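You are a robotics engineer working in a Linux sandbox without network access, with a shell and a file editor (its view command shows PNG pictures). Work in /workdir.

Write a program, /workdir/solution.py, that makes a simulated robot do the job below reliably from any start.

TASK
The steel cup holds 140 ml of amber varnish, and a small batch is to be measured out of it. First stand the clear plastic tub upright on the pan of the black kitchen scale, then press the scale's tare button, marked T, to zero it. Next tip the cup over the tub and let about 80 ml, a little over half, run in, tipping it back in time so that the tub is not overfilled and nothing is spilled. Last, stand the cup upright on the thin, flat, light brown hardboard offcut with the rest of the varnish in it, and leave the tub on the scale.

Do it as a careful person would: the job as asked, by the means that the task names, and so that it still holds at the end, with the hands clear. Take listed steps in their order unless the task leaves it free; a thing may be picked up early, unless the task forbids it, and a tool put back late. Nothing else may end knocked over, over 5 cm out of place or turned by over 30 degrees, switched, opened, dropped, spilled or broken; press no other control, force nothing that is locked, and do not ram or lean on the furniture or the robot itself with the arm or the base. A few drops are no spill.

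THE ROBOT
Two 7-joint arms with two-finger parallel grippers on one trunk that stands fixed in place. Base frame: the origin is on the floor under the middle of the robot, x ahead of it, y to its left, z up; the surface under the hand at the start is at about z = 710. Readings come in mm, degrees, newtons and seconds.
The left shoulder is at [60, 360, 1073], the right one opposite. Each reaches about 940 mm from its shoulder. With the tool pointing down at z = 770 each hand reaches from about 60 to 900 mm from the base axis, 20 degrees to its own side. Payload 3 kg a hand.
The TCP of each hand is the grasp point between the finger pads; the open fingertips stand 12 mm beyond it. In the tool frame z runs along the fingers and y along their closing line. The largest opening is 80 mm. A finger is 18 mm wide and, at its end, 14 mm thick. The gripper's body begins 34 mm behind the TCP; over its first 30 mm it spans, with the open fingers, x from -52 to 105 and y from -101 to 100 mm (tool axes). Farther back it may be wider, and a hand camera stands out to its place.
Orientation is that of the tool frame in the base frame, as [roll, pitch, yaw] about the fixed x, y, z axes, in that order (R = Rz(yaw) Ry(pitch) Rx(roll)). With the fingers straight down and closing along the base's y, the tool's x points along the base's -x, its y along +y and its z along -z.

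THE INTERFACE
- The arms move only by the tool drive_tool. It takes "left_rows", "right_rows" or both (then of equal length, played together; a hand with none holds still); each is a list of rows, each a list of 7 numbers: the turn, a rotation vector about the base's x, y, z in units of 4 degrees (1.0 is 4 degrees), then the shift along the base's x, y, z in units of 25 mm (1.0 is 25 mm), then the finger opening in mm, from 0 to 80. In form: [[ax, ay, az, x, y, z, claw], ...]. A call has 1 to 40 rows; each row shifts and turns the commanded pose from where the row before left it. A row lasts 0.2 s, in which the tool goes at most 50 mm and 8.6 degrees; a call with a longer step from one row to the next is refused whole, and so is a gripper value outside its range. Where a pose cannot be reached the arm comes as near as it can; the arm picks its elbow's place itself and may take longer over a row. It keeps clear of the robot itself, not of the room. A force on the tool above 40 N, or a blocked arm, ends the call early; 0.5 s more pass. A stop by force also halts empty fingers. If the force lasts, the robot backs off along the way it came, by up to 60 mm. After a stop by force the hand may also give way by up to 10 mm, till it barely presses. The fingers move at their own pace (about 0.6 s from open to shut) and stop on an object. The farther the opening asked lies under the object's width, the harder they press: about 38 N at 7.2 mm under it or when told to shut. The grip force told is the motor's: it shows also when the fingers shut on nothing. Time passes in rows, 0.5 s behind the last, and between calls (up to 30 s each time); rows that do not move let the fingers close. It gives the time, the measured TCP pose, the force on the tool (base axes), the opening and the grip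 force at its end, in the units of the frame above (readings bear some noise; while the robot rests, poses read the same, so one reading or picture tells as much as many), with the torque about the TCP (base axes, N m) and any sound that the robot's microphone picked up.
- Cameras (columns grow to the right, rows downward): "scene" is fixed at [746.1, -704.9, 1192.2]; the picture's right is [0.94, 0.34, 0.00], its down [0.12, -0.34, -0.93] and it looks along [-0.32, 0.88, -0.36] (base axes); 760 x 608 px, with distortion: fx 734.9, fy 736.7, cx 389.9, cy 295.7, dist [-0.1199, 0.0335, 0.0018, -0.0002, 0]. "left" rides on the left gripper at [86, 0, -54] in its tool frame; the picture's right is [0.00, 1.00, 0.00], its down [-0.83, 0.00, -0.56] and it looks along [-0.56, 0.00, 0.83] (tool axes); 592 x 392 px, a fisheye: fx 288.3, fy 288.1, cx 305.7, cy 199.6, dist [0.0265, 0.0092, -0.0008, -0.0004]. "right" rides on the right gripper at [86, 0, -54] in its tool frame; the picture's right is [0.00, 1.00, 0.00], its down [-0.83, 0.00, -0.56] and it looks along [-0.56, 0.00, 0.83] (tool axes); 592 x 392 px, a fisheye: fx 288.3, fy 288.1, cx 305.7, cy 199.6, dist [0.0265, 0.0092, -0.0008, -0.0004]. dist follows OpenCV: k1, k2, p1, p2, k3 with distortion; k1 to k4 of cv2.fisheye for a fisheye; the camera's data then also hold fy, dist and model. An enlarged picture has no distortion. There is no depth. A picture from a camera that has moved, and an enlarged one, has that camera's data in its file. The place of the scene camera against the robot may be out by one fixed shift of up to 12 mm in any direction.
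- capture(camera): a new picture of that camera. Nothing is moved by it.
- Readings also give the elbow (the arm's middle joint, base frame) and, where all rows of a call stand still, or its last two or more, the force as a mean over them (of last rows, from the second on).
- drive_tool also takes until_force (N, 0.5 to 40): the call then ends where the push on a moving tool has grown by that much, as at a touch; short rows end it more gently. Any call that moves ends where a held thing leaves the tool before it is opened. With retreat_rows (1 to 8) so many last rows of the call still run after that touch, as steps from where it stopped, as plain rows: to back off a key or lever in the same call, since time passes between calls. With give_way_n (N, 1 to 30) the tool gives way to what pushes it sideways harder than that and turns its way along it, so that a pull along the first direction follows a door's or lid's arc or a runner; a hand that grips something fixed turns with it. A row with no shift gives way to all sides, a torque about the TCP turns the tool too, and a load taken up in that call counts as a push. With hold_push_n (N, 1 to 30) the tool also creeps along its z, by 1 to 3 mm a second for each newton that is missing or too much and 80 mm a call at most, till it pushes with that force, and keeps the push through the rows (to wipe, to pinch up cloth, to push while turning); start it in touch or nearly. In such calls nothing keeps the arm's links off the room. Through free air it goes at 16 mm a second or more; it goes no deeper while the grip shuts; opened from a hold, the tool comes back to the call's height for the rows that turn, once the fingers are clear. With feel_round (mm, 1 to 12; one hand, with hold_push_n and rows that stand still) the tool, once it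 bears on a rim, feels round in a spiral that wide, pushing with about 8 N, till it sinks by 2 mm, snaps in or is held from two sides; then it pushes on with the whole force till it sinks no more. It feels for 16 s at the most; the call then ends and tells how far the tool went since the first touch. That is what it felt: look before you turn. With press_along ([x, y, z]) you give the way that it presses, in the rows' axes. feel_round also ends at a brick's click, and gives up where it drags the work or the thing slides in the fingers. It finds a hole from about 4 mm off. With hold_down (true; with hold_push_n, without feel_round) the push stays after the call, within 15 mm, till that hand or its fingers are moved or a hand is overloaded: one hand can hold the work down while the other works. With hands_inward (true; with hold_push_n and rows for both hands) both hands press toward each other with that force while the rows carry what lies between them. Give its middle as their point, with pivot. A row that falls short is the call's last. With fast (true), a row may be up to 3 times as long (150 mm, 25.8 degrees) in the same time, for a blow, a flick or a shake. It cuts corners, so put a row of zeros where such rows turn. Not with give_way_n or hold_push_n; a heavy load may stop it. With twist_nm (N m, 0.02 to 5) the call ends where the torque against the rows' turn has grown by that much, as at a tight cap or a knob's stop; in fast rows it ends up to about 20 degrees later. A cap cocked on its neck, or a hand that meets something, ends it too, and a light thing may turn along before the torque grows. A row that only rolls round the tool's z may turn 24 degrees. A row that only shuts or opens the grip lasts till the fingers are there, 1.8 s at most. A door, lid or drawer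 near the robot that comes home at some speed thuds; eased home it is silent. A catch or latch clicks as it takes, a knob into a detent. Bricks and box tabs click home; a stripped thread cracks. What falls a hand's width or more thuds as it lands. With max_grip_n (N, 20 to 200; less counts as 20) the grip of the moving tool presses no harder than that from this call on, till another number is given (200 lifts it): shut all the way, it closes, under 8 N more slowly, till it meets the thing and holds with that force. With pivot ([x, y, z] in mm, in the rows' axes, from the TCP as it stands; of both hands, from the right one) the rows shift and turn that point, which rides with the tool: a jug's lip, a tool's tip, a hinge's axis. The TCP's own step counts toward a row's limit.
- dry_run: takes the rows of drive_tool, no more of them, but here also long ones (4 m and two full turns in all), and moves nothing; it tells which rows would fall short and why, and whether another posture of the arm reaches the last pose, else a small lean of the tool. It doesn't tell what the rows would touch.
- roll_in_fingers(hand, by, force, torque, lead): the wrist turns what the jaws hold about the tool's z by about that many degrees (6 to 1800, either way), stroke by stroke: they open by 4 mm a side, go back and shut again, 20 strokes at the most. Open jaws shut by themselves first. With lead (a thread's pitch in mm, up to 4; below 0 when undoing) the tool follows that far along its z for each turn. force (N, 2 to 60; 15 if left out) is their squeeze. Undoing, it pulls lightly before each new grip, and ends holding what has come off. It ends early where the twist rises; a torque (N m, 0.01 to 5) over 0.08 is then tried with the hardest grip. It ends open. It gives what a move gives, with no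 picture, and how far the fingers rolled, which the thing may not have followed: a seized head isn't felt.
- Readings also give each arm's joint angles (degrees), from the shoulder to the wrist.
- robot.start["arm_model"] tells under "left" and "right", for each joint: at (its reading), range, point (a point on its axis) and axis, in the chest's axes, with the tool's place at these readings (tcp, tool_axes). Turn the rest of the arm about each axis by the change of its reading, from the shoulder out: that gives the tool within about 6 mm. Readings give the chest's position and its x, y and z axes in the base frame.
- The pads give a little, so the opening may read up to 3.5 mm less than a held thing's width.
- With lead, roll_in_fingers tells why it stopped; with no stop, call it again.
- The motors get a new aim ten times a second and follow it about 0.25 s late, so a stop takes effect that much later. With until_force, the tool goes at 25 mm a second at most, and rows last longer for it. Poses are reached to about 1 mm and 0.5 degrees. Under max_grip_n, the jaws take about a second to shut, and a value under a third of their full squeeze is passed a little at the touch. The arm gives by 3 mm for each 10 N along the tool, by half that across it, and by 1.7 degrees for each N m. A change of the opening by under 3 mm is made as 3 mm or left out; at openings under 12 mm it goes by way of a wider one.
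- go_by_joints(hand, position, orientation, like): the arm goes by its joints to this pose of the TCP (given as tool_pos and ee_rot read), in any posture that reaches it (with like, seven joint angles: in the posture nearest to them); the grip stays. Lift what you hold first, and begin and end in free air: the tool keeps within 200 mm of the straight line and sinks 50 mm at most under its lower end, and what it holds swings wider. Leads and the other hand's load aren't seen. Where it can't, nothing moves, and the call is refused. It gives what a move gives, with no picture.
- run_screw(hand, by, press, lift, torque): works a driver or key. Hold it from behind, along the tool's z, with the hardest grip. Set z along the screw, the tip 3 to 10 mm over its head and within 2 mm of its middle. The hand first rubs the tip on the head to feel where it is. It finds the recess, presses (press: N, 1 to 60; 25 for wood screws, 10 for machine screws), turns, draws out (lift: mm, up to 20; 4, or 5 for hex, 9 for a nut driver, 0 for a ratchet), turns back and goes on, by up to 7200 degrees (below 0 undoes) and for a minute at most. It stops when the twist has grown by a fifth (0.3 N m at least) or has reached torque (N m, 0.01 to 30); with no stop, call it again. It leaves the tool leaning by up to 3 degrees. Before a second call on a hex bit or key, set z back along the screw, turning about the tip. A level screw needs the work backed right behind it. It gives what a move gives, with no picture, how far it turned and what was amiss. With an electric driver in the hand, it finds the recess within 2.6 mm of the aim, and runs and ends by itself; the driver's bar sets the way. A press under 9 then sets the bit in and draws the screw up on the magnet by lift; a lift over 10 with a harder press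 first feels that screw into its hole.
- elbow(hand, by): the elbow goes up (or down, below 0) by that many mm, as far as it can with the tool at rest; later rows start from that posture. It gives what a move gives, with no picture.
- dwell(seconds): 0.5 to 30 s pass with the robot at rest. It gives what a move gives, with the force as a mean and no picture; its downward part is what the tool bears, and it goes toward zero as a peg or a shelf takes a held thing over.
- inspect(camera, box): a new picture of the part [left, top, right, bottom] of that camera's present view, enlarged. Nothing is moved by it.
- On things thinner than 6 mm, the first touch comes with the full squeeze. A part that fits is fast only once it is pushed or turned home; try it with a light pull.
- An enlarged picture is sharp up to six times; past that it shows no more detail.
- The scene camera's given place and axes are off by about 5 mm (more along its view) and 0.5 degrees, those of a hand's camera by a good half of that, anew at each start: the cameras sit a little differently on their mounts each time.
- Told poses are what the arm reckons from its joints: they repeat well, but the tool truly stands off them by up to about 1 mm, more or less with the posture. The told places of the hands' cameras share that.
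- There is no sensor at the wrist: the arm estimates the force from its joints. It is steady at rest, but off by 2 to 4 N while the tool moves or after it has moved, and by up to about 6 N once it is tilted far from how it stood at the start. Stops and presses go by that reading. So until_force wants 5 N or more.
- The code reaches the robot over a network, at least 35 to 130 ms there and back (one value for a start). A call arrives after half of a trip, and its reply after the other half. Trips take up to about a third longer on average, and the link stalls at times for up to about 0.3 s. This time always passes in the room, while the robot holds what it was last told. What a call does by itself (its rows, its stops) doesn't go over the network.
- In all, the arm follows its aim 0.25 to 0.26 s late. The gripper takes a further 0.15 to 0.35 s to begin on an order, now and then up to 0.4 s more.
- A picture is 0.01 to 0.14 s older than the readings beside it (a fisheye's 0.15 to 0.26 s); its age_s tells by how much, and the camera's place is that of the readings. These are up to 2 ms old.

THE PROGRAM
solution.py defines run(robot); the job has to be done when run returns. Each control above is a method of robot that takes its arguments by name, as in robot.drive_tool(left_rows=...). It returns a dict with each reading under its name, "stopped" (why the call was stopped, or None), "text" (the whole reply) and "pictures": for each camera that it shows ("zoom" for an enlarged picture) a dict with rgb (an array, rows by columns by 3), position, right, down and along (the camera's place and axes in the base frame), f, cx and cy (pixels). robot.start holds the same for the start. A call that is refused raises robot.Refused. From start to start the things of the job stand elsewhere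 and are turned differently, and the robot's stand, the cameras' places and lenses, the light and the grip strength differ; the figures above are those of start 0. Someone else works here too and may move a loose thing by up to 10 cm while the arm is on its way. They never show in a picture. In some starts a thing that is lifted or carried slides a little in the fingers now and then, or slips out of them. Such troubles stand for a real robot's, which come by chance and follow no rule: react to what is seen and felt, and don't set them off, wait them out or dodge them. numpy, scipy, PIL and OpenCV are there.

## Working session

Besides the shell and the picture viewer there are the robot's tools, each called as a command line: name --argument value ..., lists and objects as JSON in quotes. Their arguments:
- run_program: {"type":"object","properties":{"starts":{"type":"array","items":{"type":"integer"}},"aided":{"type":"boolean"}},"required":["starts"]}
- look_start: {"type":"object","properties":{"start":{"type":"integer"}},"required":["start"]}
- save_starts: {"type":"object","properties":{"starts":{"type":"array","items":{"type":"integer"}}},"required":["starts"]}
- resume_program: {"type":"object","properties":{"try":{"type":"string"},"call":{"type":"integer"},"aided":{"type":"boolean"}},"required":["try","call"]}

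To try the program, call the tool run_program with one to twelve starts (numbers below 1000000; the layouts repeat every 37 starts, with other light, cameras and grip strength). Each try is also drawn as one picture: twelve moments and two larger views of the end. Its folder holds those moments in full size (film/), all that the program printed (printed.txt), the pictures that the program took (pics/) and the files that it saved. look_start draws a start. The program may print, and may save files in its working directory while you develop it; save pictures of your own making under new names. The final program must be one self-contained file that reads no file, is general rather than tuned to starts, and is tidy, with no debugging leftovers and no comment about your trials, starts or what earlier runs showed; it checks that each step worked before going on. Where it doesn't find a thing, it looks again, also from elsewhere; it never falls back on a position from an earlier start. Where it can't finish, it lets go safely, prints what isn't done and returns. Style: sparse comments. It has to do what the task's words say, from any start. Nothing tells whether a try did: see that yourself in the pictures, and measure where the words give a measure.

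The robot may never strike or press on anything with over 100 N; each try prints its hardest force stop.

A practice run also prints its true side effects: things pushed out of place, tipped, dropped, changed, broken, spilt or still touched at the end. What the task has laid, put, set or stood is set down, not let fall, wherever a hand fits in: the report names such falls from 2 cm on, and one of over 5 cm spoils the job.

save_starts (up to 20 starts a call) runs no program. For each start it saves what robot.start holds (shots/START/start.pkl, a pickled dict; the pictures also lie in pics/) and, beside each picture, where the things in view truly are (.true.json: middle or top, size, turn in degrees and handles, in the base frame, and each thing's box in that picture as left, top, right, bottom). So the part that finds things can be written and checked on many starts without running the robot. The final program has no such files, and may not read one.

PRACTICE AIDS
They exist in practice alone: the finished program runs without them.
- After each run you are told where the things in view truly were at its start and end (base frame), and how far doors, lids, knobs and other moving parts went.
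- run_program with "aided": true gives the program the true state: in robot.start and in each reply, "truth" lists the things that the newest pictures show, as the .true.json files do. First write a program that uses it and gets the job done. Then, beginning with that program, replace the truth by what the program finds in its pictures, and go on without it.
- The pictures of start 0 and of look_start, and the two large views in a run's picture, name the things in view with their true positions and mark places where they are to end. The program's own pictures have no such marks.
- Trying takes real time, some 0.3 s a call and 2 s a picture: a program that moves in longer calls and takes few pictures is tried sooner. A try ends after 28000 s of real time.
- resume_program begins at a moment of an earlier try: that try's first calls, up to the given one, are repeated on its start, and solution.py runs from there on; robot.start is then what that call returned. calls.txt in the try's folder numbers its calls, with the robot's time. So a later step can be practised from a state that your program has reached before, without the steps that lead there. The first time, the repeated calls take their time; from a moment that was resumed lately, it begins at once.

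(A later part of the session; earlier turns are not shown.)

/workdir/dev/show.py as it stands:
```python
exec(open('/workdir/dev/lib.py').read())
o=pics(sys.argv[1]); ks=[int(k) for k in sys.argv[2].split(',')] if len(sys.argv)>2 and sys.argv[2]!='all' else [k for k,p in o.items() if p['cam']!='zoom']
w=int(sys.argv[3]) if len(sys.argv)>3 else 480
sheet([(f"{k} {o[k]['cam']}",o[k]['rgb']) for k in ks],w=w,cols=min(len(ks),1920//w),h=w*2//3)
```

```bash
cd /workdir; sed -n 520,550p dev/main.py; cat dev/main.py dev/tail.py > solution.py; python3 -c "import ast;ast.parse(open('solution.py').read())"
```

```text
            before, grams = grams, read_grams(self.right.zoom(box), self.scale)
            if grams is not None and grams == before:
                break
        return grams

    def crowding(self, position, axes, taking):
        """How much of the hand would be near the cup, the tub, an earlier stop, the tall red vice or other things."""
        hull = position + HULL @ axes.T
        cost = 0
        for name, place, radius, top in (('cup', self.cup, CUP_RADIUS, self.cup_floor + CUP_HEIGHT),
                                         ('tub', self.tub, TUB_RADIUS, self.tub_floor + TUB_HEIGHT)):
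            if place is not None and name != taking:
                depth = np.minimum(radius + 8 - np.linalg.norm(hull[:, :2] - place, axis=1), top + 5 - hull[:, 2])
                cost += np.maximum(depth, 0).sum() / 5
        for stop, stop_axes in self.left.stops + self.right.stops:
            cost += 5 * (apart(stop, position) < 90 and stop[2] < CLEAR and stop_axes[:, 0] @ axes[:, 0] > 0.97)
        light, red = (np.array([view.tone(name, hull)[0] for view in self.overviews]) for name in ('light', 'red'))
        on_scale = (hull - at_height(self.scale, 0)) @ turn('z', self.scale[2])
        free = (np.abs(on_scale[:, 0] - 86) < 140) & (np.abs(on_scale[:, 1]) < 115)
        free |= ((np.abs(light) < 0.7) & (np.abs(red) < 0.2)).any(0)
        vice = ~free & (red > 0.3).any(0) & (hull[:, 2] < CLEAR - 10)
        return cost + 0.5 * vice.sum() + 0.15 * (~free & (hull[:, 2] < BENCH + 65)).sum()

    def roomiest(self, choices, pose_for, taking=None):
        """The choice that leaves the hand most room; the earlier ones are preferred."""
        costs = [self.crowding(*pose_for(choice), taking) + 0.7 * rank for rank, choice in enumerate(choices)]
        return choices[int(np.argmin(costs))]

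    # The tub

    @staticmethod
```

run_program --starts '[24]' --aided true

```text
start 24: the program ran to its end; ended at 249 s after 194 calls; force stops 0; side effects: none; picture: runs/022_start24/film.png
truly, at the start (base frame, mm): clear plastic tub middle [518.0, -238.0, 732.0], turned -70.0 degrees; kitchen scale pan top [718.0, 70.0, 728.0], turned -90.0 degrees; kitchen scale tare button middle [614.0, 15.0, 729.0], slid to -0.0 (shut 0.0, open 2.0); steel varnish cup middle [484.0, -49.0, 742.0], turned 172.0 degrees; hardboard offcut middle [271.0, 139.0, 712.0], turned -79.0 degrees; vice jaw middle [532.0, 350.0, 780.0], slid to 0.0 (shut 0.0, open 80.0); kitchen scale middle [700.0, 70.0, 719.0], turned -90.0 degrees; paint brush middle [780.0, 310.0, 718.0], turned -177.0 degrees; vice screw bar middle [532.0, 425.0, 756.0], turned to 0.0 degrees (shut 0.0, open 200.0); lid middle [900.0, 60.0, 829.0], turned -90.0 degrees; cotton rag middle [573.0, -433.0, 715.0], its own corners [[658.0, -333.0, 711.0], [481.0, -339.0, 714.0], [482.0, -531.0, 713.0], [664.0, -529.0, 712.0]], 87% lying open; oil can middle [950.0, 220.0, 803.0], turned -120.0 degrees; tin of insulating varnish middle [900.0, 60.0, 768.0], turned -90.0 degrees; reel of solder middle [685.0, -65.0, 725.0], turned 180.0 degrees; soldering station switch middle [743.0, -312.0, 744.0], turned to -22.0 degrees (shut -22.0, open 22.0)
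truly, at the end (base frame, mm): clear plastic tub middle [715.0, 68.0, 750.0], turned -84.0 degrees; kitchen scale pan top [718.0, 70.0, 728.0], turned -90.0 degrees; kitchen scale tare button middle [614.0, 15.0, 729.0], slid to -0.0 (shut 0.0, open 2.0); steel varnish cup middle [279.0, 144.0, 745.0], turned 132.0 degrees; hardboard offcut middle [271.0, 139.0, 712.0], turned -79.0 degrees; vice jaw middle [532.0, 350.0, 780.0], slid to 0.0 (shut 0.0, open 80.0); vice screw bar middle [532.0, 425.0, 756.0], turned to 0.0 degrees (shut 0.0, open 200.0); cotton rag middle [573.0, -433.0, 715.0], its own corners [[658.0, -333.0, 711.0], [481.0, -339.0, 714.0], [482.0, -531.0, 713.0], [664.0, -529.0, 712.0]], 87% lying open; lab oven heat dial middle [572.0, 740.0, 972.0], turned to -0.0 degrees (shut 0.0, open 270.0); red test prod middle [655.0, -510.0, 718.0], turned 180.0 degrees; wire brush middle [548.0, -739.0, 724.0], turned -94.0 degrees
truly, parts that move: kitchen scale tare button slides from 0 (shut) to 2 (open) mm: -0 at the start, -0 to 1.5 on the way, -0 at the end; vice jaw slides from 0 (shut) to 80 (open) mm: 0 at the start, 0 to 0 on the way, 0 at the end; vice screw bar turns from 0 (shut) to 200 (open) degrees: 0 at the start, 0 to 0 on the way, 0 at the end; soldering station switch turns from -22 (shut) to 22 (open) degrees: -22 at the start, -22 to -22 on the way, -22 at the end; lab oven heat dial turns from 0 (shut) to 270 (open) degrees: -0 at the start, -0 to -0 on the way, -0 at the end
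MISSED: the cup keeps sliding in the fingers
Done: the tub holds 92 g, about 71 ml.
```

View /workdir/runs/022_start24/film.png

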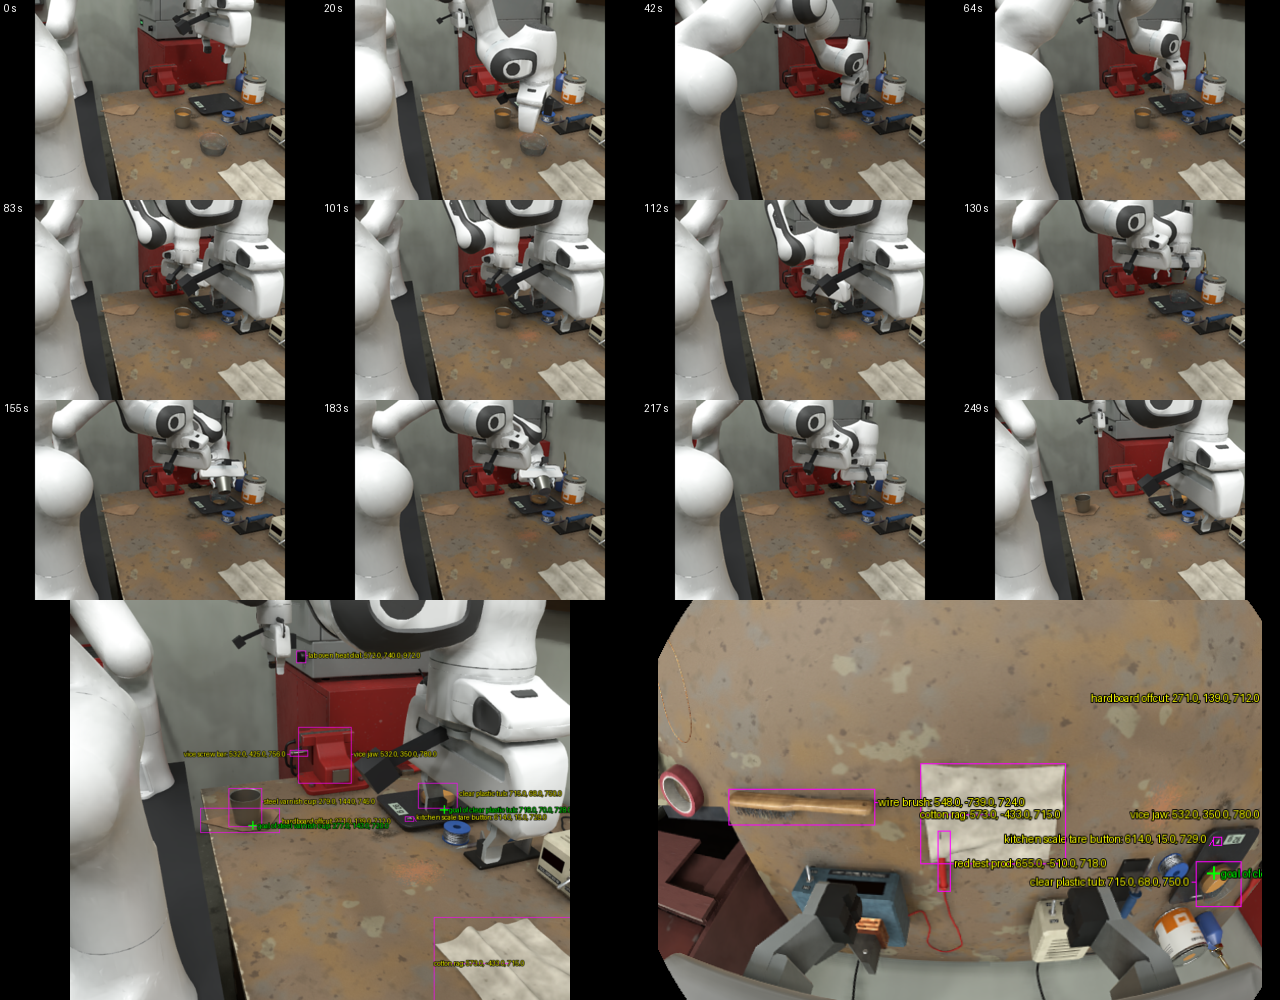

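```bash
cd /workdir; grep -n -A400 "take_cup" runs/022_start24/log.txt | cut -c1-170 | grep -v "^.*weigh (" | head -150
```

```text
55:  83.8 l take_cup [486.6, -49.2, 809.6] w 80.1 F [1.6, 1.5, 1.9] q [ 28  32  16 117 -16  32  90] 
56-find_cup pic 10 near [486.6 -49.4] 20 -> [484.  -50.5] err [ 0.  -1.5]
57:  85.9 l take_cup [484.1, -49.8, 792.4] w 80.1 F [1.1, 1.2, 0.3] q [ 28  34  15 117 -16  30  90] 
58-  89.2 l feel [484.1, -50.4, 744.5] w 80.1 F [0.0, 0.5, 0.1] q [ 30  40  12 115 -18  26  92] 
59-  91.0 l grip [484.0, -50.2, 744.6] w 64.8 F [-0.7, -0.8, 0.1] q [ 30  40  12 115 -18  26  91] 
60:  93.4 l take_cup [484.3, -50.3, 844.8] w 69.0 F [-0.1, 0.5, -3.3] q [ 28  28  16 118 -13  36  88] 
61-  94.8 l set_cup_down [486.6, -50.0, 786.7] w 69.0 F [0.0, -0.6, -2.6] q [ 28  35  15 116 -17  30  90] 
62-  97.4 l feel [486.9, -49.3, 760.4] w 68.7 F [0.3, 1.0, -1.1] q [ 30  39  13 115 -18  28  91] stopped in row 10 (left hand): the force on the tool changed by as much a
63-  98.9 l grip [486.9, -49.3, 760.4] w 79.8 F [0.3, 0.8, -0.9] q [ 30  39  13 115 -18  28  91] 
64-  100.6 l rise [486.6, -48.5, 854.1] w 79.8 F [-0.8, 0.6, -0.3] q [ 27  27  17 118 -13  37  87] 
65-MISSED the cup keeps sliding in the fingers
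66-  101.8 l grip [486.7, -48.6, 854.6] w 79.8 F [-0.8, 1.8, -0.2] q [ 27  26  17 118 -13  37  87] 
67-  102.5 l rise [486.7, -48.6, 854.6] w 79.8 F [-0.8, 1.8, -0.2] q [ 27  26  17 118 -13  37  87] 
68-  103.3 l rise [486.7, -49.0, 856.0] w 79.8 F [-0.1, 2.0, -1.0] q [ 27  26  17 118 -13  37  87] 
69-  105.9 r grip [400.3, -469.7, 999.5] w 37.5 F [-0.6, 0.6, 0.6] q [ -2 -29 -16 158 -10  51 -10] 
70-  107.2 r rest [400.2, -469.7, 999.8] w 79.8 F [-1.5, -0.6, 2.1] q [ -2 -29 -16 158 -10  51 -10] 
71-roomiest (0, 215)
72-  108.0 l approach [486.5, -48.8, 869.0] w 79.8 F [0.8, 0.7, -0.6] q [ 26  25  18 118 -12  38  87] 
73-find_cup pic 11 near [486.6 -49.4] 130 -> [488.  -49.4] err [ 2.  -1.4]
74-roomiest (0, 215)
75:  110.4 l take_cup [487.9, -50.3, 810.0] w 79.8 F [-1.7, 0.3, -0.4] q [ 28  32  15 117 -15  32  88] 
76-find_cup pic 12 near [488.  -49.4] 20 -> [486.8 -49.5] err [ 0.8 -1.5]
77:  112.4 l take_cup [486.1, -49.5, 792.2] w 79.8 F [0.2, -0.1, -0.5] q [ 29  34  14 117 -16  31  89] 
78-  115.9 l feel [486.5, -49.4, 744.6] w 79.8 F [0.3, 0.1, 0.3] q [ 31  41  12 115 -17  27  90] 
79-  117.5 l grip [486.5, -49.3, 744.5] w 64.5 F [-0.3, -0.6, 0.7] q [ 31  41  12 115 -17  26  91] 
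80:  119.8 l take_cup [487.1, -48.8, 844.5] w 64.5 F [0.3, -0.8, -0.6] q [ 27  28  17 118 -14  36  88] 
81-  123.8 l approach_tub [724.3, 111.3, 849.1] w 64.5 F [-1.0, -0.6, -0.6] q [17 44  4 88 -4 49 99] 
82-trace 0.48 0.2
83-find_tub_on_pan pic 13 near [717.6  69.6] 80 -> [716.5  68.3] err [1.5 0.3]
84-  129.3 r watch_display [454.8, -87.6, 945.0] w 79.8 F [-0.4, -0.6, 0.6] q [ 30  -4   4 147   4  27 -14] 
85-find_scale pic 14 near [613.6  70.5] 130 -> [613.9  69.6  -1.2] err [-0.1 -0.4]
87-  136.0 l tip_cup [708.9, 38.9, 817.3] w 64.2 F [-1.1, -0.4, -1.8] q [ 22  49   6  82  -6  48 105] 
88-tip_cup 0.0
89-  138.8 l tip_cup [707.5, 31.0, 824.5] w 64.2 F [1.6, 0.3, -2.6] q [ 9 50 18 85  9 45 91] 
90-tip_cup 20.0
92-update_grams (20.0, 0, 0, 101, 168, 140.2)
93-  141.4 l tip_cup [707.1, 30.9, 826.2] w 64.2 F [-0.2, -0.5, -2.7] q [ 6 50 21 86 12 44 87] 
94-tip_cup 24.0
96-update_grams (24.0, 0, 0, 94, 157, 142.8)
97-  143.9 l tip_cup [706.6, 29.8, 826.3] w 64.2 F [1.2, -0.3, -2.6] q [ 4 51 23 86 14 44 84] 
98-tip_cup 28.0
100-update_grams (28.0, 0, 0, 92, 145, 145.3)
101-  146.7 l tip_cup [707.3, 29.4, 827.2] w 64.2 F [-0.3, 0.2, -3.2] q [ 1 52 26 85 17 45 81] 
102-tip_cup 32.0
104-update_grams (32.0, 0, 0, 92, 133, 148.1)
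105-  149.3 l tip_cup [706.3, 29.5, 827.7] w 64.2 F [-0.4, 0.4, -2.1] q [-1 53 28 85 20 45 78] 
106-tip_cup 36.0
108-update_grams (36.0, 0, 0, 92, 122, 150.7)
109-  152.0 l tip_cup [706.8, 29.7, 827.3] w 64.2 F [-0.3, 1.2, -1.7] q [-3 55 30 85 22 46 76] 
110-tip_cup 40.0
112-update_grams (40.0, 6, 6, 86, 116, 153.4)
113-  155.0 l tip_cup [706.8, 29.1, 827.3] w 64.2 F [0.8, 0.1, -1.9] q [-6 56 33 85 24 46 72] 
114-tip_cup 44.0
116-update_grams (44.0, 17, 11, 75, 116, 156.4)
117-  157.5 l tip_cup [707.3, 30.2, 827.2] w 64.2 F [0.0, 0.4, -2.0] q [-8 58 34 84 26 48 70] 
118-tip_cup 48.0
120-update_grams (48.0, 28, 11, 64, 115, 158.9)
122-update_grams (48.0, 32, 4, 60, 119, 160.5)
123-  161.9 l tip_cup [706.7, 30.3, 826.5] w 64.2 F [-0.9, 2.4, -3.4] q [-11  60  38  84  27  48  68] 
124-tip_cup 52.0
126-update_grams (52.0, 42, 10, 50, 117, 163.2)
128-update_grams (52.0, 47, 5, 45, 122, 164.9)
129-  166.1 l tip_cup [707.1, 31.0, 825.0] w 64.2 F [-0.2, 1.1, -3.4] q [-12  62  39  83  29  50  66] 
130-tip_cup 55.8
132-update_grams (55.8, 56, 9, 36, 121, 167.5)
134-update_grams (55.8, 59, 3, 33, 124, 169.1)
135-  170.2 l tip_cup [707.2, 32.0, 825.2] w 64.2 F [0.6, 1.7, -2.2] q [-13  63  40  82  30  51  65] 
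136-tip_cup 58.5
138-update_grams (58.5, 65, 6, 27, 122, 171.6)
140-update_grams (58.5, 69, 4, 23, 126, 173.2)
142-update_grams (58.5, 70, 1, 22, 127, 174.7)
143-  175.8 l tip_cup [707.6, 32.2, 824.7] w 64.2 F [-1.1, 1.0, -2.9] q [-14  65  41  82  31  52  64] 
144-tip_cup 60.3
146-update_grams (60.3, 74, 4, 18, 125, 177.2)
148-update_grams (60.3, 76, 2, 16, 127, 178.8)
149-  179.8 l tip_cup [707.9, 33.3, 823.5] w 63.9 F [-1.0, 1.6, -1.5] q [-14  65  42  81  31  53  62] 
150-tip_cup 61.7
152-update_grams (61.7, 79, 3, 13, 126, 181.2)
154-update_grams (61.7, 81, 2, 11, 128, 182.7)
156-update_grams (61.7, 83, 2, 9, 130, 184.3)
158-update_grams (61.7, 84, 1, 8, 131, 185.9)
159-  186.9 l tip_cup [707.9, 33.2, 824.0] w 63.9 F [-1.5, 1.6, -2.5] q [-15  66  42  81  31  53  62] 
160-tip_cup 62.3
162-update_grams (62.3, 85, 1, 7, 130, 188.2)
163-  189.2 l tip_cup [707.8, 32.9, 823.7] w 63.9 F [-1.0, 1.6, -1.0] q [-15  66  42  80  31  54  62] 
164-tip_cup 62.9
166-update_grams (62.9, 87, 2, 5, 131, 190.6)
168-update_grams (62.9, 87, 0, 5, 131, 192.2)
169-  193.2 l tip_cup [707.2, 33.8, 823.3] w 63.9 F [-0.3, 2.1, -1.7] q [-15  66  42  81  32  54  62] 
170-tip_cup 63.4
172-update_grams (63.4, 88, 1, 4, 130, 194.6)
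174-update_grams (63.4, 89, 1, 3, 131, 196.1)
176-update_grams (63.4, 90, 1, 2, 132, 197.8)
178-update_grams (63.4, 90, 0, 2, 132, 199.3)
179-  200.3 l tip_cup [708.1, 33.3, 823.0] w 63.9 F [0.5, 2.7, -0.9] q [-15  66  42  81  32  53  62] 
180-tip_cup 63.9
182-update_grams (63.9, 91, 1, 1, 132, 201.7)
183-  203.4 l tip_cup [706.8, 29.6, 827.5] w 63.9 F [0.5, 1.2, -2.1] q [-7 57 34 84 24 47 72] 
184-tip_cup 45.9
186-update_grams (63.9, 92, 1, 0, 133, 208.3)
187-  209.3 l tip_cup [706.7, 29.8, 826.4] w 63.9 F [0.4, 0.7, -2.6] q [-7 57 34 84 25 47 72] 
188-tip_cup 45.9
189-  211.1 l tip_cup [707.4, 30.7, 826.7] w 63.9 F [1.0, 0.5, -1.3] q [ 7 50 20 86 11 44 88] 
190-tip_cup 23.0
191-  212.6 l tip_cup [708.7, 39.7, 816.7] w 63.9 F [-0.1, -1.5, -1.4] q [ 23  49   4  83  -5  48 105] 
192-tip_cup 0.0
194-  223.5 r rest [400.0, -469.8, 1000.0] w 79.8 F [-1.4, -0.2, -0.7] q [ -2 -30 -16 158 -10  50 -10] 
195-  225.1 l rise [708.1, 38.8, 905.0] w 63.9 F [-0.8, 0.4, -1.1] q [ 23  41   5  83  -4  56 104] 
196-roomiest (1, 180)
197-  230.9 l approach [289.8, 144.7, 949.9] w 63.6 F [0.3, 0.2, 0.0] q [ 30 -32  16 168  12  43  35] 
198-find_offcut pic 15 near [279.3 144.3] 130 -> [279.  143.9 280.6] err [-0.  -0.8]
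199-roomiest (1, 180)
200-  235.9 l set_cup_down [279.6, 143.9, 772.5] w 63.6 F [-1.2, -0.2, -0.8] q [ 37  12  -1 168 -28  -1  65] 
201-  238.3 l feel [278.6, 144.2, 747.1] w 63.6 F [1.6, -0.9, -2.8] q [ 46  20  -8 166 -28  -6  66] stopped in row 9 (left hand): the force on the tool changed by as much
202-  239.9 l grip [278.6, 144.2, 747.1] w 79.5 F [0.2, -1.5, -1.0] q [ 46  20  -8 166 -28  -6  66] 
203-  241.7 l rise [277.9, 144.0, 855.3] w 79.5 F [-0.7, -1.5, 0.2] q [ 21 -13  30 172  20  20  32] 
204-  242.7 l rise [278.8, 143.7, 884.8] w 79.5 F [1.1, 0.4, -0.5] q [ 23 -21  28 172  21  28  30] 
205-  244.6 l cup_is_placed [356.4, 144.7, 913.2] w 79.5 F [0.6, -0.9, -0.1] q [ 14   0  16 143  16  65  19] 
206-find_cup pic 16 near [279.  143.9] 130 -> [280. 143.] err [ 1. -1.]
207-trace 0.52 0.1
208-cup_is_placed True
209-  246.8 r rest [399.9, -469.9, 999.8] w 79.8 F [-1.0, -0.7, -0.6] q [ -2 -29 -16 158 -10  51 -10] 
210-  249.3 l rest [419.3, 429.6, 999.9] w 79.5 F [-0.5, 0.6, 0.1] q [ -6 -27  -6 157  -3  50  -9] 
```

```bash
cd /workdir; ls runs/022_start24/film | head -20; ls runs/022_start24/pics | tail -20; python3 - <<'E'
import cv2,glob,numpy as np
f=sorted(glob.glob('/workdir/runs/022_start24/film/*'))
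ims=[cv2.imread(x) for x in f if x.endswith('png') or x.endswith('jpg')]
print([i.shape for i in ims])
a=[cv2.resize(ims[k][130:400,380:740],None,fx=2.5,fy=2.5,interpolation=cv2.INTER_CUBIC) for k in (8,9)]
cv2.imwrite('/tmp/b.jpg',np.hstack(a))
E
python3 dev/show.py 022_start24 13,14,15,16 640
```

```text
00_0s.png
01_20s.png
02_42s.png
03_64s.png
04_83s.png
05_101s.png
06_112s.png
07_130s.png
08_155s.png
09_183s.png
10_217s.png
11_249s.png
185_zoom.json
185_zoom.png
187_zoom.json
187_zoom.png
189_zoom.json
189_zoom.png
191_zoom.json
191_zoom.png
194_zoom.json
194_zoom.png
199_zoom.json
199_zoom.png
206_zoom.json
206_zoom.png
208_zoom.json
208_zoom.png
214_left.json
214_left.png
223_left.json
223_left.png
[(400, 640, 3), (400, 640, 3), (400, 640, 3), (400, 640, 3), (400, 640, 3), (400, 640, 3), (400, 640, 3), (400, 640, 3), (400, 640, 3), (400, 640, 3), (400, 640, 3), (400, 640, 3)]
```

View /tmp/b.jpg

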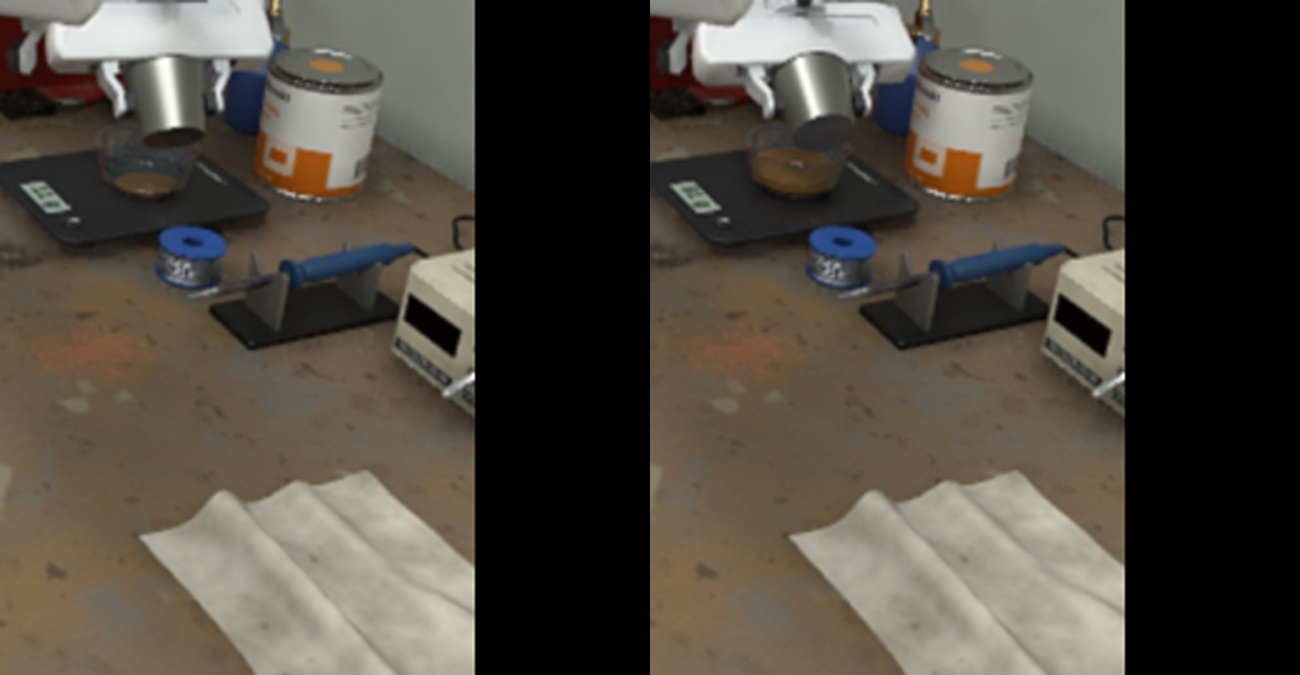

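View /tmp/a.jpg

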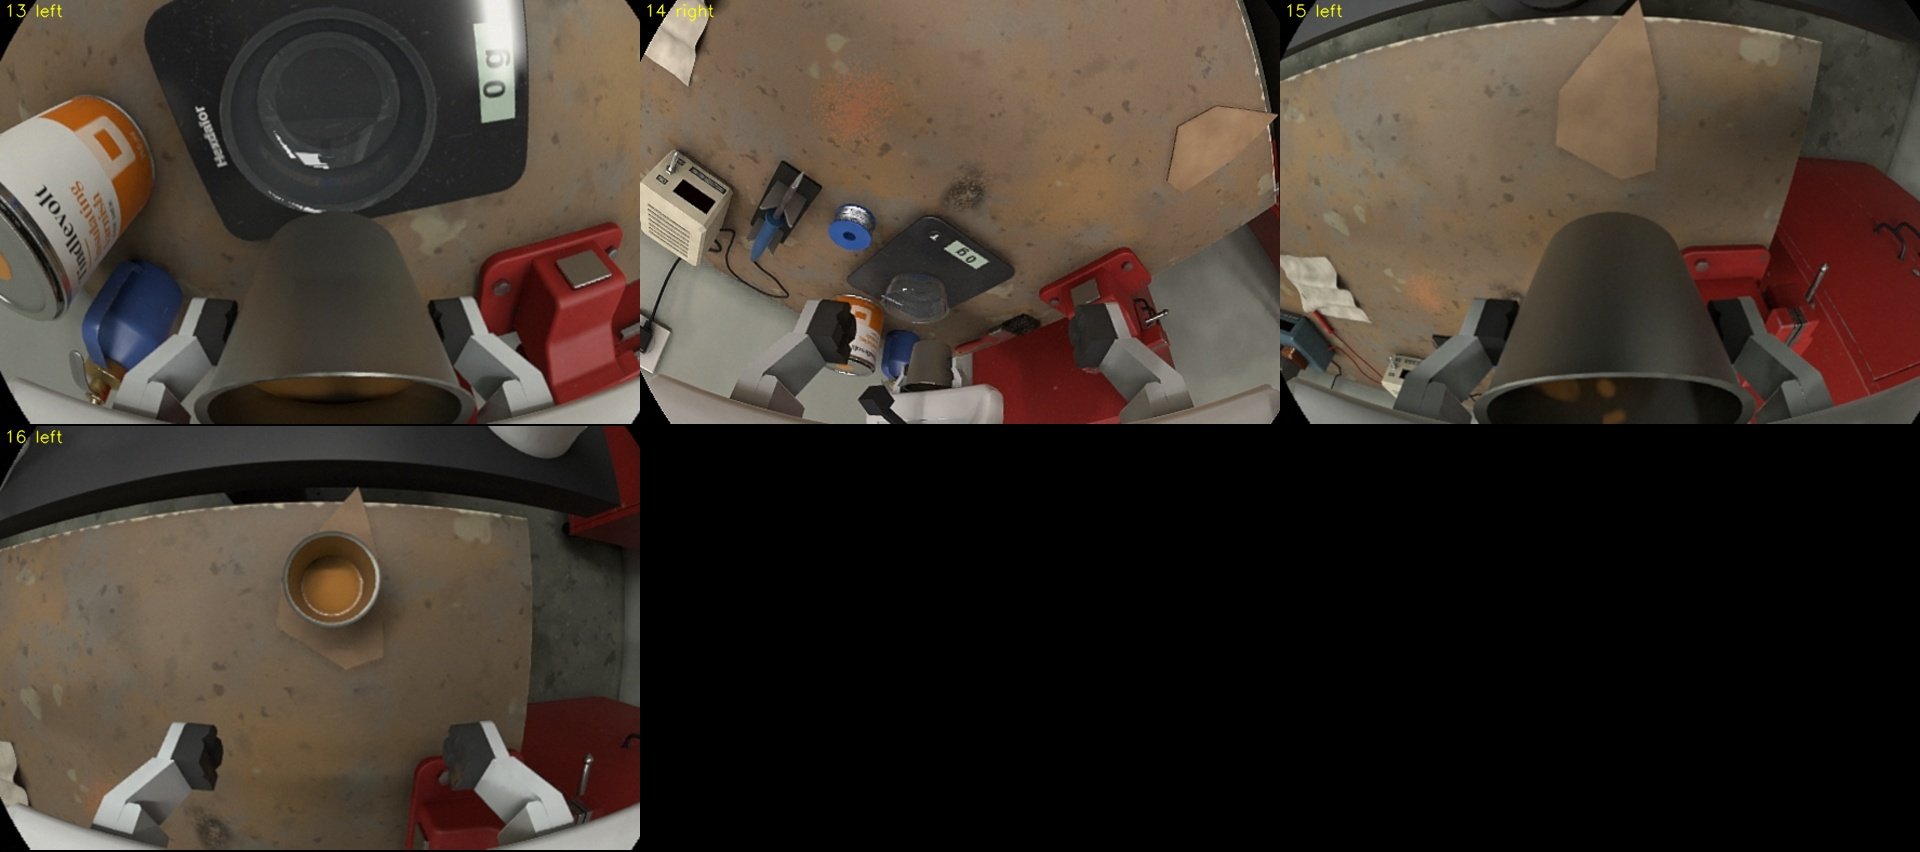

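run_program --starts '[32,22,16,11,18,14]' --aided true

```text
start 32: the program ran to its end; ended at 219 s after 175 calls; force stops 0; side effects: none; picture: runs/023_start32/film.png
truly, at the start (base frame, mm): clear plastic tub middle [519.0, -252.0, 732.0], turned -70.0 degrees; kitchen scale pan top [718.0, 70.0, 728.0], turned -90.0 degrees; kitchen scale tare button middle [614.0, 15.0, 729.0], slid to -0.0 (shut 0.0, open 2.0); steel varnish cup middle [444.0, -19.0, 742.0], turned -9.0 degrees; hardboard offcut middle [368.0, 270.0, 712.0], turned -33.0 degrees; vice jaw middle [532.0, 350.0, 780.0], slid to 0.0 (shut 0.0, open 80.0); cotton rag middle [573.0, -433.0, 715.0], its own corners [[658.0, -333.0, 711.0], [481.0, -339.0, 714.0], [482.0, -531.0, 713.0], [664.0, -529.0, 712.0]], 87% lying open; vice screw bar middle [532.0, 425.0, 756.0], turned to 0.0 degrees (shut 0.0, open 200.0); soldering station switch middle [743.0, -312.0, 744.0], turned to -22.0 degrees (shut -22.0, open 22.0); paint brush middle [780.0, 310.0, 718.0], turned -177.0 degrees; soldering iron middle [727.0, -155.0, 752.0], turned 180.0 degrees; soldering iron rest middle [740.0, -155.0, 737.0], turned 180.0 degrees; reel of solder middle [685.0, -65.0, 725.0], turned 180.0 degrees; red test prod middle [655.0, -510.0, 718.0], turned 180.0 degrees; soldering station middle [820.0, -280.0, 752.0], turned 180.0 degrees; kitchen scale middle [700.0, 70.0, 719.0], turned -90.0 degrees
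truly, at the end (base frame, mm): clear plastic tub middle [727.0, 79.0, 750.0], turned -81.0 degrees; kitchen scale pan top [718.0, 70.0, 728.0], turned -90.0 degrees; kitchen scale tare button middle [614.0, 15.0, 729.0], slid to -0.0 (shut 0.0, open 2.0); steel varnish cup middle [366.0, 280.0, 745.0], turned -45.0 degrees; hardboard offcut middle [368.0, 270.0, 712.0], turned -33.0 degrees; vice jaw middle [532.0, 350.0, 780.0], slid to 0.0 (shut 0.0, open 80.0); vice screw bar middle [532.0, 425.0, 756.0], turned to 0.0 degrees (shut 0.0, open 200.0); cotton rag middle [573.0, -433.0, 715.0], its own corners [[658.0, -333.0, 711.0], [481.0, -339.0, 714.0], [482.0, -531.0, 713.0], [664.0, -529.0, 712.0]], 87% lying open; red test prod middle [655.0, -510.0, 718.0], turned 180.0 degrees; wire brush middle [548.0, -739.0, 724.0], turned -94.0 degrees
truly, parts that move: kitchen scale tare button slides from 0 (shut) to 2 (open) mm: -0 at the start, -0 to 1.3 on the way, -0 at the end; vice jaw slides from 0 (shut) to 80 (open) mm: 0 at the start, 0 to 0 on the way, 0 at the end; vice screw bar turns from 0 (shut) to 200 (open) degrees: 0 at the start, 0 to 0 on the way, 0 at the end; soldering station switch turns from -22 (shut) to 22 (open) degrees: -22 at the start, -22 to -22 on the way, -22 at the end
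Done: the tub holds 92 g, about 71 ml.

start 22: the program ran to its end; ended at 280 s after 215 calls; force stops 0; side effects: none; picture: runs/023_start22/film.png
truly, at the start (base frame, mm): clear plastic tub middle [524.0, -217.0, 732.0], turned -19.0 degrees; kitchen scale pan top [718.0, 70.0, 728.0], turned -90.0 degrees; kitchen scale tare button middle [614.0, 15.0, 729.0], slid to -0.0 (shut 0.0, open 2.0); steel varnish cup middle [474.0, -26.0, 742.0], turned -122.0 degrees; hardboard offcut middle [261.0, -39.0, 712.0], turned 18.0 degrees; vice jaw middle [532.0, 350.0, 780.0], slid to 0.0 (shut 0.0, open 80.0); cotton rag middle [573.0, -433.0, 715.0], its own corners [[658.0, -333.0, 711.0], [481.0, -339.0, 714.0], [482.0, -531.0, 713.0], [664.0, -529.0, 712.0]], 87% lying open; soldering station switch middle [743.0, -312.0, 744.0], turned to -22.0 degrees (shut -22.0, open 22.0); red test prod middle [655.0, -510.0, 718.0], turned 180.0 degrees; paint brush middle [780.0, 310.0, 718.0], turned -177.0 degrees; vice screw bar middle [532.0, 425.0, 756.0], turned to 0.0 degrees (shut 0.0, open 200.0); kitchen scale middle [700.0, 70.0, 719.0], turned -90.0 degrees; lid middle [900.0, 60.0, 829.0], turned -90.0 degrees; soldering station middle [820.0, -280.0, 752.0], turned 180.0 degrees; soldering iron middle [727.0, -155.0, 752.0], turned 180.0 degrees; soldering iron rest middle [740.0, -155.0, 737.0], turned 180.0 degrees
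truly, at the end (base frame, mm): clear plastic tub middle [716.0, 67.0, 750.0], turned -46.0 degrees; kitchen scale pan top [718.0, 70.0, 728.0], turned -90.0 degrees; kitchen scale tare button middle [614.0, 15.0, 729.0], slid to -0.0 (shut 0.0, open 2.0); steel varnish cup middle [253.0, -34.0, 745.0], turned -120.0 degrees; hardboard offcut middle [261.0, -39.0, 712.0], turned 18.0 degrees; vice jaw middle [532.0, 350.0, 780.0], slid to 0.0 (shut 0.0, open 80.0); vice screw bar middle [532.0, 425.0, 756.0], turned to 0.0 degrees (shut 0.0, open 200.0); cotton rag middle [573.0, -433.0, 715.0], its own corners [[658.0, -333.0, 711.0], [481.0, -339.0, 714.0], [482.0, -531.0, 713.0], [664.0, -529.0, 712.0]], 87% lying open; lab oven heat dial middle [572.0, 740.0, 972.0], turned to -0.0 degrees (shut 0.0, open 270.0); red test prod middle [655.0, -510.0, 718.0], turned 180.0 degrees; wire brush middle [548.0, -739.0, 724.0], turned -94.0 degrees
truly, parts that move: kitchen scale tare button slides from 0 (shut) to 2 (open) mm: -0 at the start, -0 to 1.4 on the way, -0 at the end; vice jaw slides from 0 (shut) to 80 (open) mm: 0 at the start, 0 to 0 on the way, 0 at the end; soldering station switch turns from -22 (shut) to 22 (open) degrees: -22 at the start, -22 to -22 on the way, -22 at the end; vice screw bar turns from 0 (shut) to 200 (open) degrees: 0 at the start, 0 to 0 on the way, 0 at the end; lab oven heat dial turns from 0 (shut) to 270 (open) degrees: -0 at the start, -0 to -0 on the way, -0 at the end
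MISSED: the scale is not at zero under the tub
Done: the tub holds 93 g, about 72 ml.

start 16: the program ran to its end; ended at 249 s after 197 calls; force stops 0; side effects: none; picture: runs/023_start16/film.png
truly, at the start (base frame, mm): clear plastic tub middle [495.0, -281.0, 732.0], turned -14.0 degrees; kitchen scale pan top [718.0, 20.0, 728.0], turned -90.0 degrees; kitchen scale tare button middle [614.0, -35.0, 729.0], slid to -0.0 (shut 0.0, open 2.0); steel varnish cup middle [495.0, -37.0, 742.0], turned 113.0 degrees; hardboard offcut middle [361.0, 244.0, 712.0], turned 57.0 degrees; vice jaw middle [532.0, 300.0, 780.0], slid to 0.0 (shut 0.0, open 80.0); soldering iron middle [727.0, -205.0, 752.0], turned 180.0 degrees; soldering station switch middle [743.0, -362.0, 744.0], turned to -22.0 degrees (shut -22.0, open 22.0); soldering iron rest middle [740.0, -205.0, 737.0], turned 180.0 degrees; soldering station middle [820.0, -330.0, 752.0], turned 180.0 degrees; reel of solder middle [685.0, -115.0, 725.0], turned -180.0 degrees; vice screw bar middle [532.0, 375.0, 756.0], turned to 0.0 degrees (shut 0.0, open 200.0); kitchen scale middle [700.0, 20.0, 719.0], turned -90.0 degrees; cotton rag middle [573.0, -483.0, 715.0], its own corners [[658.0, -383.0, 711.0], [481.0, -389.0, 714.0], [482.0, -581.0, 713.0], [665.0, -579.0, 712.0]], 87% lying open; paint brush middle [780.0, 260.0, 718.0], turned -177.0 degrees; lid middle [900.0, 10.0, 829.0], turned -90.0 degrees
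truly, at the end (base frame, mm): clear plastic tub middle [715.0, 18.0, 750.0], turned -3.0 degrees; kitchen scale pan top [718.0, 20.0, 728.0], turned -90.0 degrees; kitchen scale tare button middle [614.0, -35.0, 729.0], slid to -0.0 (shut 0.0, open 2.0); steel varnish cup middle [352.0, 242.0, 745.0], turned 77.0 degrees; hardboard offcut middle [361.0, 244.0, 712.0], turned 57.0 degrees; vice screw bar middle [532.0, 375.0, 756.0], turned to 0.0 degrees (shut 0.0, open 200.0); vice jaw middle [532.0, 300.0, 780.0], slid to 0.0 (shut 0.0, open 80.0); lab oven heat dial middle [572.0, 690.0, 972.0], turned to -0.0 degrees (shut 0.0, open 270.0); cotton rag middle [573.0, -483.0, 715.0], its own corners [[658.0, -383.0, 711.0], [481.0, -389.0, 714.0], [482.0, -581.0, 713.0], [665.0, -579.0, 712.0]], 87% lying open; red test prod middle [655.0, -560.0, 718.0], turned 180.0 degrees; soldering station switch middle [743.0, -362.0, 744.0], turned to -22.0 degrees (shut -22.0, open 22.0)
truly, parts that move: kitchen scale tare button slides from 0 (shut) to 2 (open) mm: -0 at the start, -0 to 1.4 on the way, -0 at the end; vice jaw slides from 0 (shut) to 80 (open) mm: 0 at the start, 0 to 0 on the way, 0 at the end; soldering station switch turns from -22 (shut) to 22 (open) degrees: -22 at the start, -22 to -22 on the way, -22 at the end; vice screw bar turns from 0 (shut) to 200 (open) degrees: 0 at the start, 0 to 0 on the way, 0 at the end; lab oven heat dial turns from 0 (shut) to 270 (open) degrees: -0 at the start, -0 to -0 on the way, -0 at the end
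STOP 31.6 [464.7, -315.2, 827.4] stopped in row 6 (right hand): the held thing left the tool; the commanded pose is now the measured 
MISSED: the right hand was stopped or lost its load
Done: the tub holds 92 g, about 71 ml.

start 11: the program ran to its end; ended at 227 s after 182 calls; force stops 0; side effects: none; picture: runs/023_start11/film.png
truly, at the start (base frame, mm): clear plastic tub middle [453.0, -46.0, 732.0], turned -89.0 degrees; kitchen scale pan top [718.0, 120.0, 728.0], turned -90.0 degrees; kitchen scale tare button middle [614.0, 65.0, 729.0], slid to -0.0 (shut 0.0, open 2.0); steel varnish cup middle [545.0, -158.0, 742.0], turned -146.0 degrees; hardboard offcut middle [360.0, 285.0, 712.0], turned 40.0 degrees; vice jaw middle [532.0, 400.0, 780.0], slid to 0.0 (shut 0.0, open 80.0); soldering station switch middle [743.0, -262.0, 744.0], turned to -22.0 degrees (shut -22.0, open 22.0); soldering iron middle [727.0, -105.0, 752.0], turned 180.0 degrees; soldering station middle [820.0, -230.0, 752.0], turned 180.0 degrees; soldering iron rest middle [740.0, -105.0, 737.0], turned 180.0 degrees; vice screw bar middle [532.0, 475.0, 756.0], turned to 0.0 degrees (shut 0.0, open 200.0); cotton rag middle [573.0, -383.0, 715.0], its own corners [[658.0, -283.0, 711.0], [481.0, -289.0, 714.0], [482.0, -481.0, 713.0], [664.0, -479.0, 712.0]], 87% lying open; reel of solder middle [685.0, -15.0, 725.0], turned 180.0 degrees; red test prod middle [655.0, -460.0, 718.0], turned 180.0 degrees; kitchen scale middle [700.0, 120.0, 719.0], turned -90.0 degrees; soldering station plug middle [1038.0, -230.0, 910.0], turned -90.0 degrees
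truly, at the end (base frame, mm): clear plastic tub middle [713.0, 117.0, 750.0], turned -102.0 degrees; kitchen scale pan top [718.0, 120.0, 728.0], turned -90.0 degrees; kitchen scale tare button middle [614.0, 65.0, 729.0], slid to -0.0 (shut 0.0, open 2.0); steel varnish cup middle [352.0, 286.0, 745.0], turned -145.0 degrees; hardboard offcut middle [360.0, 285.0, 712.0], turned 40.0 degrees; vice jaw middle [532.0, 400.0, 780.0], slid to 0.0 (shut 0.0, open 80.0); vice screw bar middle [532.0, 475.0, 756.0], turned to 0.0 degrees (shut 0.0, open 200.0); cotton rag middle [573.0, -383.0, 715.0], its own corners [[658.0, -283.0, 711.0], [481.0, -289.0, 714.0], [482.0, -481.0, 713.0], [664.0, -479.0, 712.0]], 87% lying open; lab oven heat dial middle [572.0, 790.0, 972.0], turned to -0.0 degrees (shut 0.0, open 270.0); red test prod middle [655.0, -460.0, 718.0], turned 180.0 degrees; wire brush middle [548.0, -689.0, 724.0], turned -94.0 degrees; growler switch middle [668.0, -696.0, 744.0], turned to -22.0 degrees (shut -22.0, open 22.0)
truly, parts that move: kitchen scale tare button slides from 0 (shut) to 2 (open) mm: -0 at the start, -0 to 1.4 on the way, -0 at the end; vice jaw slides from 0 (shut) to 80 (open) mm: 0 at the start, 0 to 0 on the way, 0 at the end; soldering station switch turns from -22 (shut) to 22 (open) degrees: -22 at the start, -22 to -22 on the way, -22 at the end; vice screw bar turns from 0 (shut) to 200 (open) degrees: 0 at the start, 0 to 0 on the way, 0 at the end; lab oven heat dial turns from 0 (shut) to 270 (open) degrees: -0 at the start, -0 to -0 on the way, -0 at the end; growler switch turns from -22 (shut) to 22 (open) degrees: -22 at the start, -22 to -22 on the way, -22 at the end
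Done: the tub holds 92 g, about 71 ml.

start 18: the program ran to its end; ended at 266 s after 209 calls; force stops 0; side effects: none; picture: runs/023_start18/film.png
truly, at the start (base frame, mm): clear plastic tub middle [447.0, -256.0, 732.0], turned 44.0 degrees; kitchen scale pan top [718.0, 20.0, 728.0], turned -90.0 degrees; kitchen scale tare button middle [614.0, -35.0, 729.0], slid to -0.0 (shut 0.0, open 2.0); steel varnish cup middle [468.0, -120.0, 742.0], turned -18.0 degrees; hardboard offcut middle [371.0, 119.0, 712.0], turned -40.0 degrees; soldering station switch middle [743.0, -362.0, 744.0], turned to -22.0 degrees (shut -22.0, open 22.0); vice jaw middle [532.0, 300.0, 780.0], slid to 0.0 (shut 0.0, open 80.0); soldering iron middle [727.0, -205.0, 752.0], turned 180.0 degrees; cotton rag middle [573.0, -483.0, 715.0], its own corners [[658.0, -383.0, 711.0], [481.0, -389.0, 714.0], [482.0, -581.0, 713.0], [665.0, -579.0, 712.0]], 87% lying open; soldering station middle [820.0, -330.0, 752.0], turned 180.0 degrees; soldering iron rest middle [740.0, -205.0, 737.0], turned 180.0 degrees; reel of solder middle [685.0, -115.0, 725.0], turned -180.0 degrees; vice screw bar middle [532.0, 375.0, 756.0], turned to 0.0 degrees (shut 0.0, open 200.0); red test prod middle [655.0, -560.0, 718.0], turned 180.0 degrees; kitchen scale middle [700.0, 20.0, 719.0], turned -90.0 degrees; paint brush middle [780.0, 260.0, 718.0], turned -177.0 degrees
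truly, at the end (base frame, mm): clear plastic tub middle [713.0, 18.0, 750.0], turned 18.0 degrees; kitchen scale pan top [718.0, 20.0, 728.0], turned -90.0 degrees; kitchen scale tare button middle [614.0, -35.0, 729.0], slid to -0.0 (shut 0.0, open 2.0); steel varnish cup middle [371.0, 128.0, 745.0], turned -17.0 degrees; hardboard offcut middle [371.0, 119.0, 712.0], turned -39.0 degrees; vice screw bar middle [532.0, 375.0, 756.0], turned to 0.0 degrees (shut 0.0, open 200.0); vice jaw middle [532.0, 300.0, 780.0], slid to 0.0 (shut 0.0, open 80.0); cotton rag middle [573.0, -483.0, 715.0], its own corners [[658.0, -383.0, 711.0], [481.0, -389.0, 714.0], [482.0, -581.0, 713.0], [665.0, -579.0, 712.0]], 87% lying open; red test prod middle [655.0, -560.0, 718.0], turned 180.0 degrees; soldering station switch middle [743.0, -362.0, 744.0], turned to -22.0 degrees (shut -22.0, open 22.0)
truly, parts that move: kitchen scale tare button slides from 0 (shut) to 2 (open) mm: -0 at the start, -0 to 1.5 on the way, -0 at the end; soldering station switch turns from -22 (shut) to 22 (open) degrees: -22 at the start, -22 to -22 on the way, -22 at the end; vice jaw slides from 0 (shut) to 80 (open) mm: 0 at the start, 0 to 0 on the way, 0 at the end; vice screw bar turns from 0 (shut) to 200 (open) degrees: 0 at the start, 0 to 0 on the way, 0 at the end
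MISSED: the scale is not at zero under the tub
Done: the tub holds 92 g, about 71 ml.

start 14: the program ran to its end; ended at 234 s after 179 calls; force stops 0; side effects: none; picture: runs/023_start14/film.png
truly, at the start (base frame, mm): clear plastic tub middle [526.0, -128.0, 732.0], turned 79.0 degrees; kitchen scale pan top [768.0, 120.0, 728.0], turned -90.0 degrees; kitchen scale tare button middle [664.0, 65.0, 729.0], slid to -0.0 (shut 0.0, open 2.0); steel varnish cup middle [509.0, 16.0, 742.0], turned 131.0 degrees; hardboard offcut middle [325.0, -16.0, 712.0], turned 119.0 degrees; cotton rag middle [623.0, -383.0, 715.0], its own corners [[708.0, -283.0, 711.0], [531.0, -289.0, 714.0], [532.0, -481.0, 713.0], [714.0, -480.0, 712.0]], 87% lying open; soldering station switch middle [793.0, -262.0, 744.0], turned to -22.0 degrees (shut -22.0, open 22.0); vice jaw middle [582.0, 400.0, 780.0], slid to 0.0 (shut 0.0, open 80.0); red test prod middle [705.0, -460.0, 718.0], turned 180.0 degrees; soldering station middle [870.0, -230.0, 752.0], turned 180.0 degrees; soldering iron middle [777.0, -105.0, 752.0], turned 180.0 degrees; vice screw bar middle [582.0, 475.0, 756.0], turned to 0.0 degrees (shut 0.0, open 200.0); soldering iron rest middle [790.0, -105.0, 737.0], turned 180.0 degrees; reel of solder middle [735.0, -15.0, 725.0], turned 180.0 degrees; kitchen scale middle [750.0, 120.0, 719.0], turned -90.0 degrees; growler middle [810.0, -630.0, 789.0], turned 180.0 degrees
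truly, at the end (base frame, mm): clear plastic tub middle [764.0, 120.0, 750.0], turned 69.0 degrees; kitchen scale pan top [768.0, 120.0, 728.0], turned -90.0 degrees; kitchen scale tare button middle [664.0, 65.0, 729.0], slid to -0.0 (shut 0.0, open 2.0); steel varnish cup middle [323.0, -24.0, 745.0], turned 132.0 degrees; hardboard offcut middle [325.0, -16.0, 712.0], turned 119.0 degrees; vice jaw middle [582.0, 400.0, 780.0], slid to 0.0 (shut 0.0, open 80.0); vice screw bar middle [582.0, 475.0, 756.0], turned to 0.0 degrees (shut 0.0, open 200.0); cotton rag middle [623.0, -383.0, 715.0], its own corners [[708.0, -283.0, 711.0], [531.0, -289.0, 714.0], [532.0, -481.0, 713.0], [714.0, -480.0, 712.0]], 87% lying open; lab oven heat dial middle [622.0, 790.0, 972.0], turned to -0.0 degrees (shut 0.0, open 270.0); wire brush middle [598.0, -689.0, 724.0], turned -94.0 degrees; red test prod middle [705.0, -460.0, 718.0], turned 180.0 degrees
truly, parts that move: kitchen scale tare button slides from 0 (shut) to 2 (open) mm: -0 at the start, -0 to 1.5 on the way, -0 at the end; soldering station switch turns from -22 (shut) to 22 (open) degrees: -22 at the start, -22 to -22 on the way, -22 at the end; vice jaw slides from 0 (shut) to 80 (open) mm: 0 at the start, 0 to 0 on the way, 0 at the end; vice screw bar turns from 0 (shut) to 200 (open) degrees: 0 at the start, 0 to 0 on the way, 0 at the end; lab oven heat dial turns from 0 (shut) to 270 (open) degrees: -0 at the start, -0 to -0 on the way, -0 at the end
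Done: the tub holds 92 g, about 71 ml.
```

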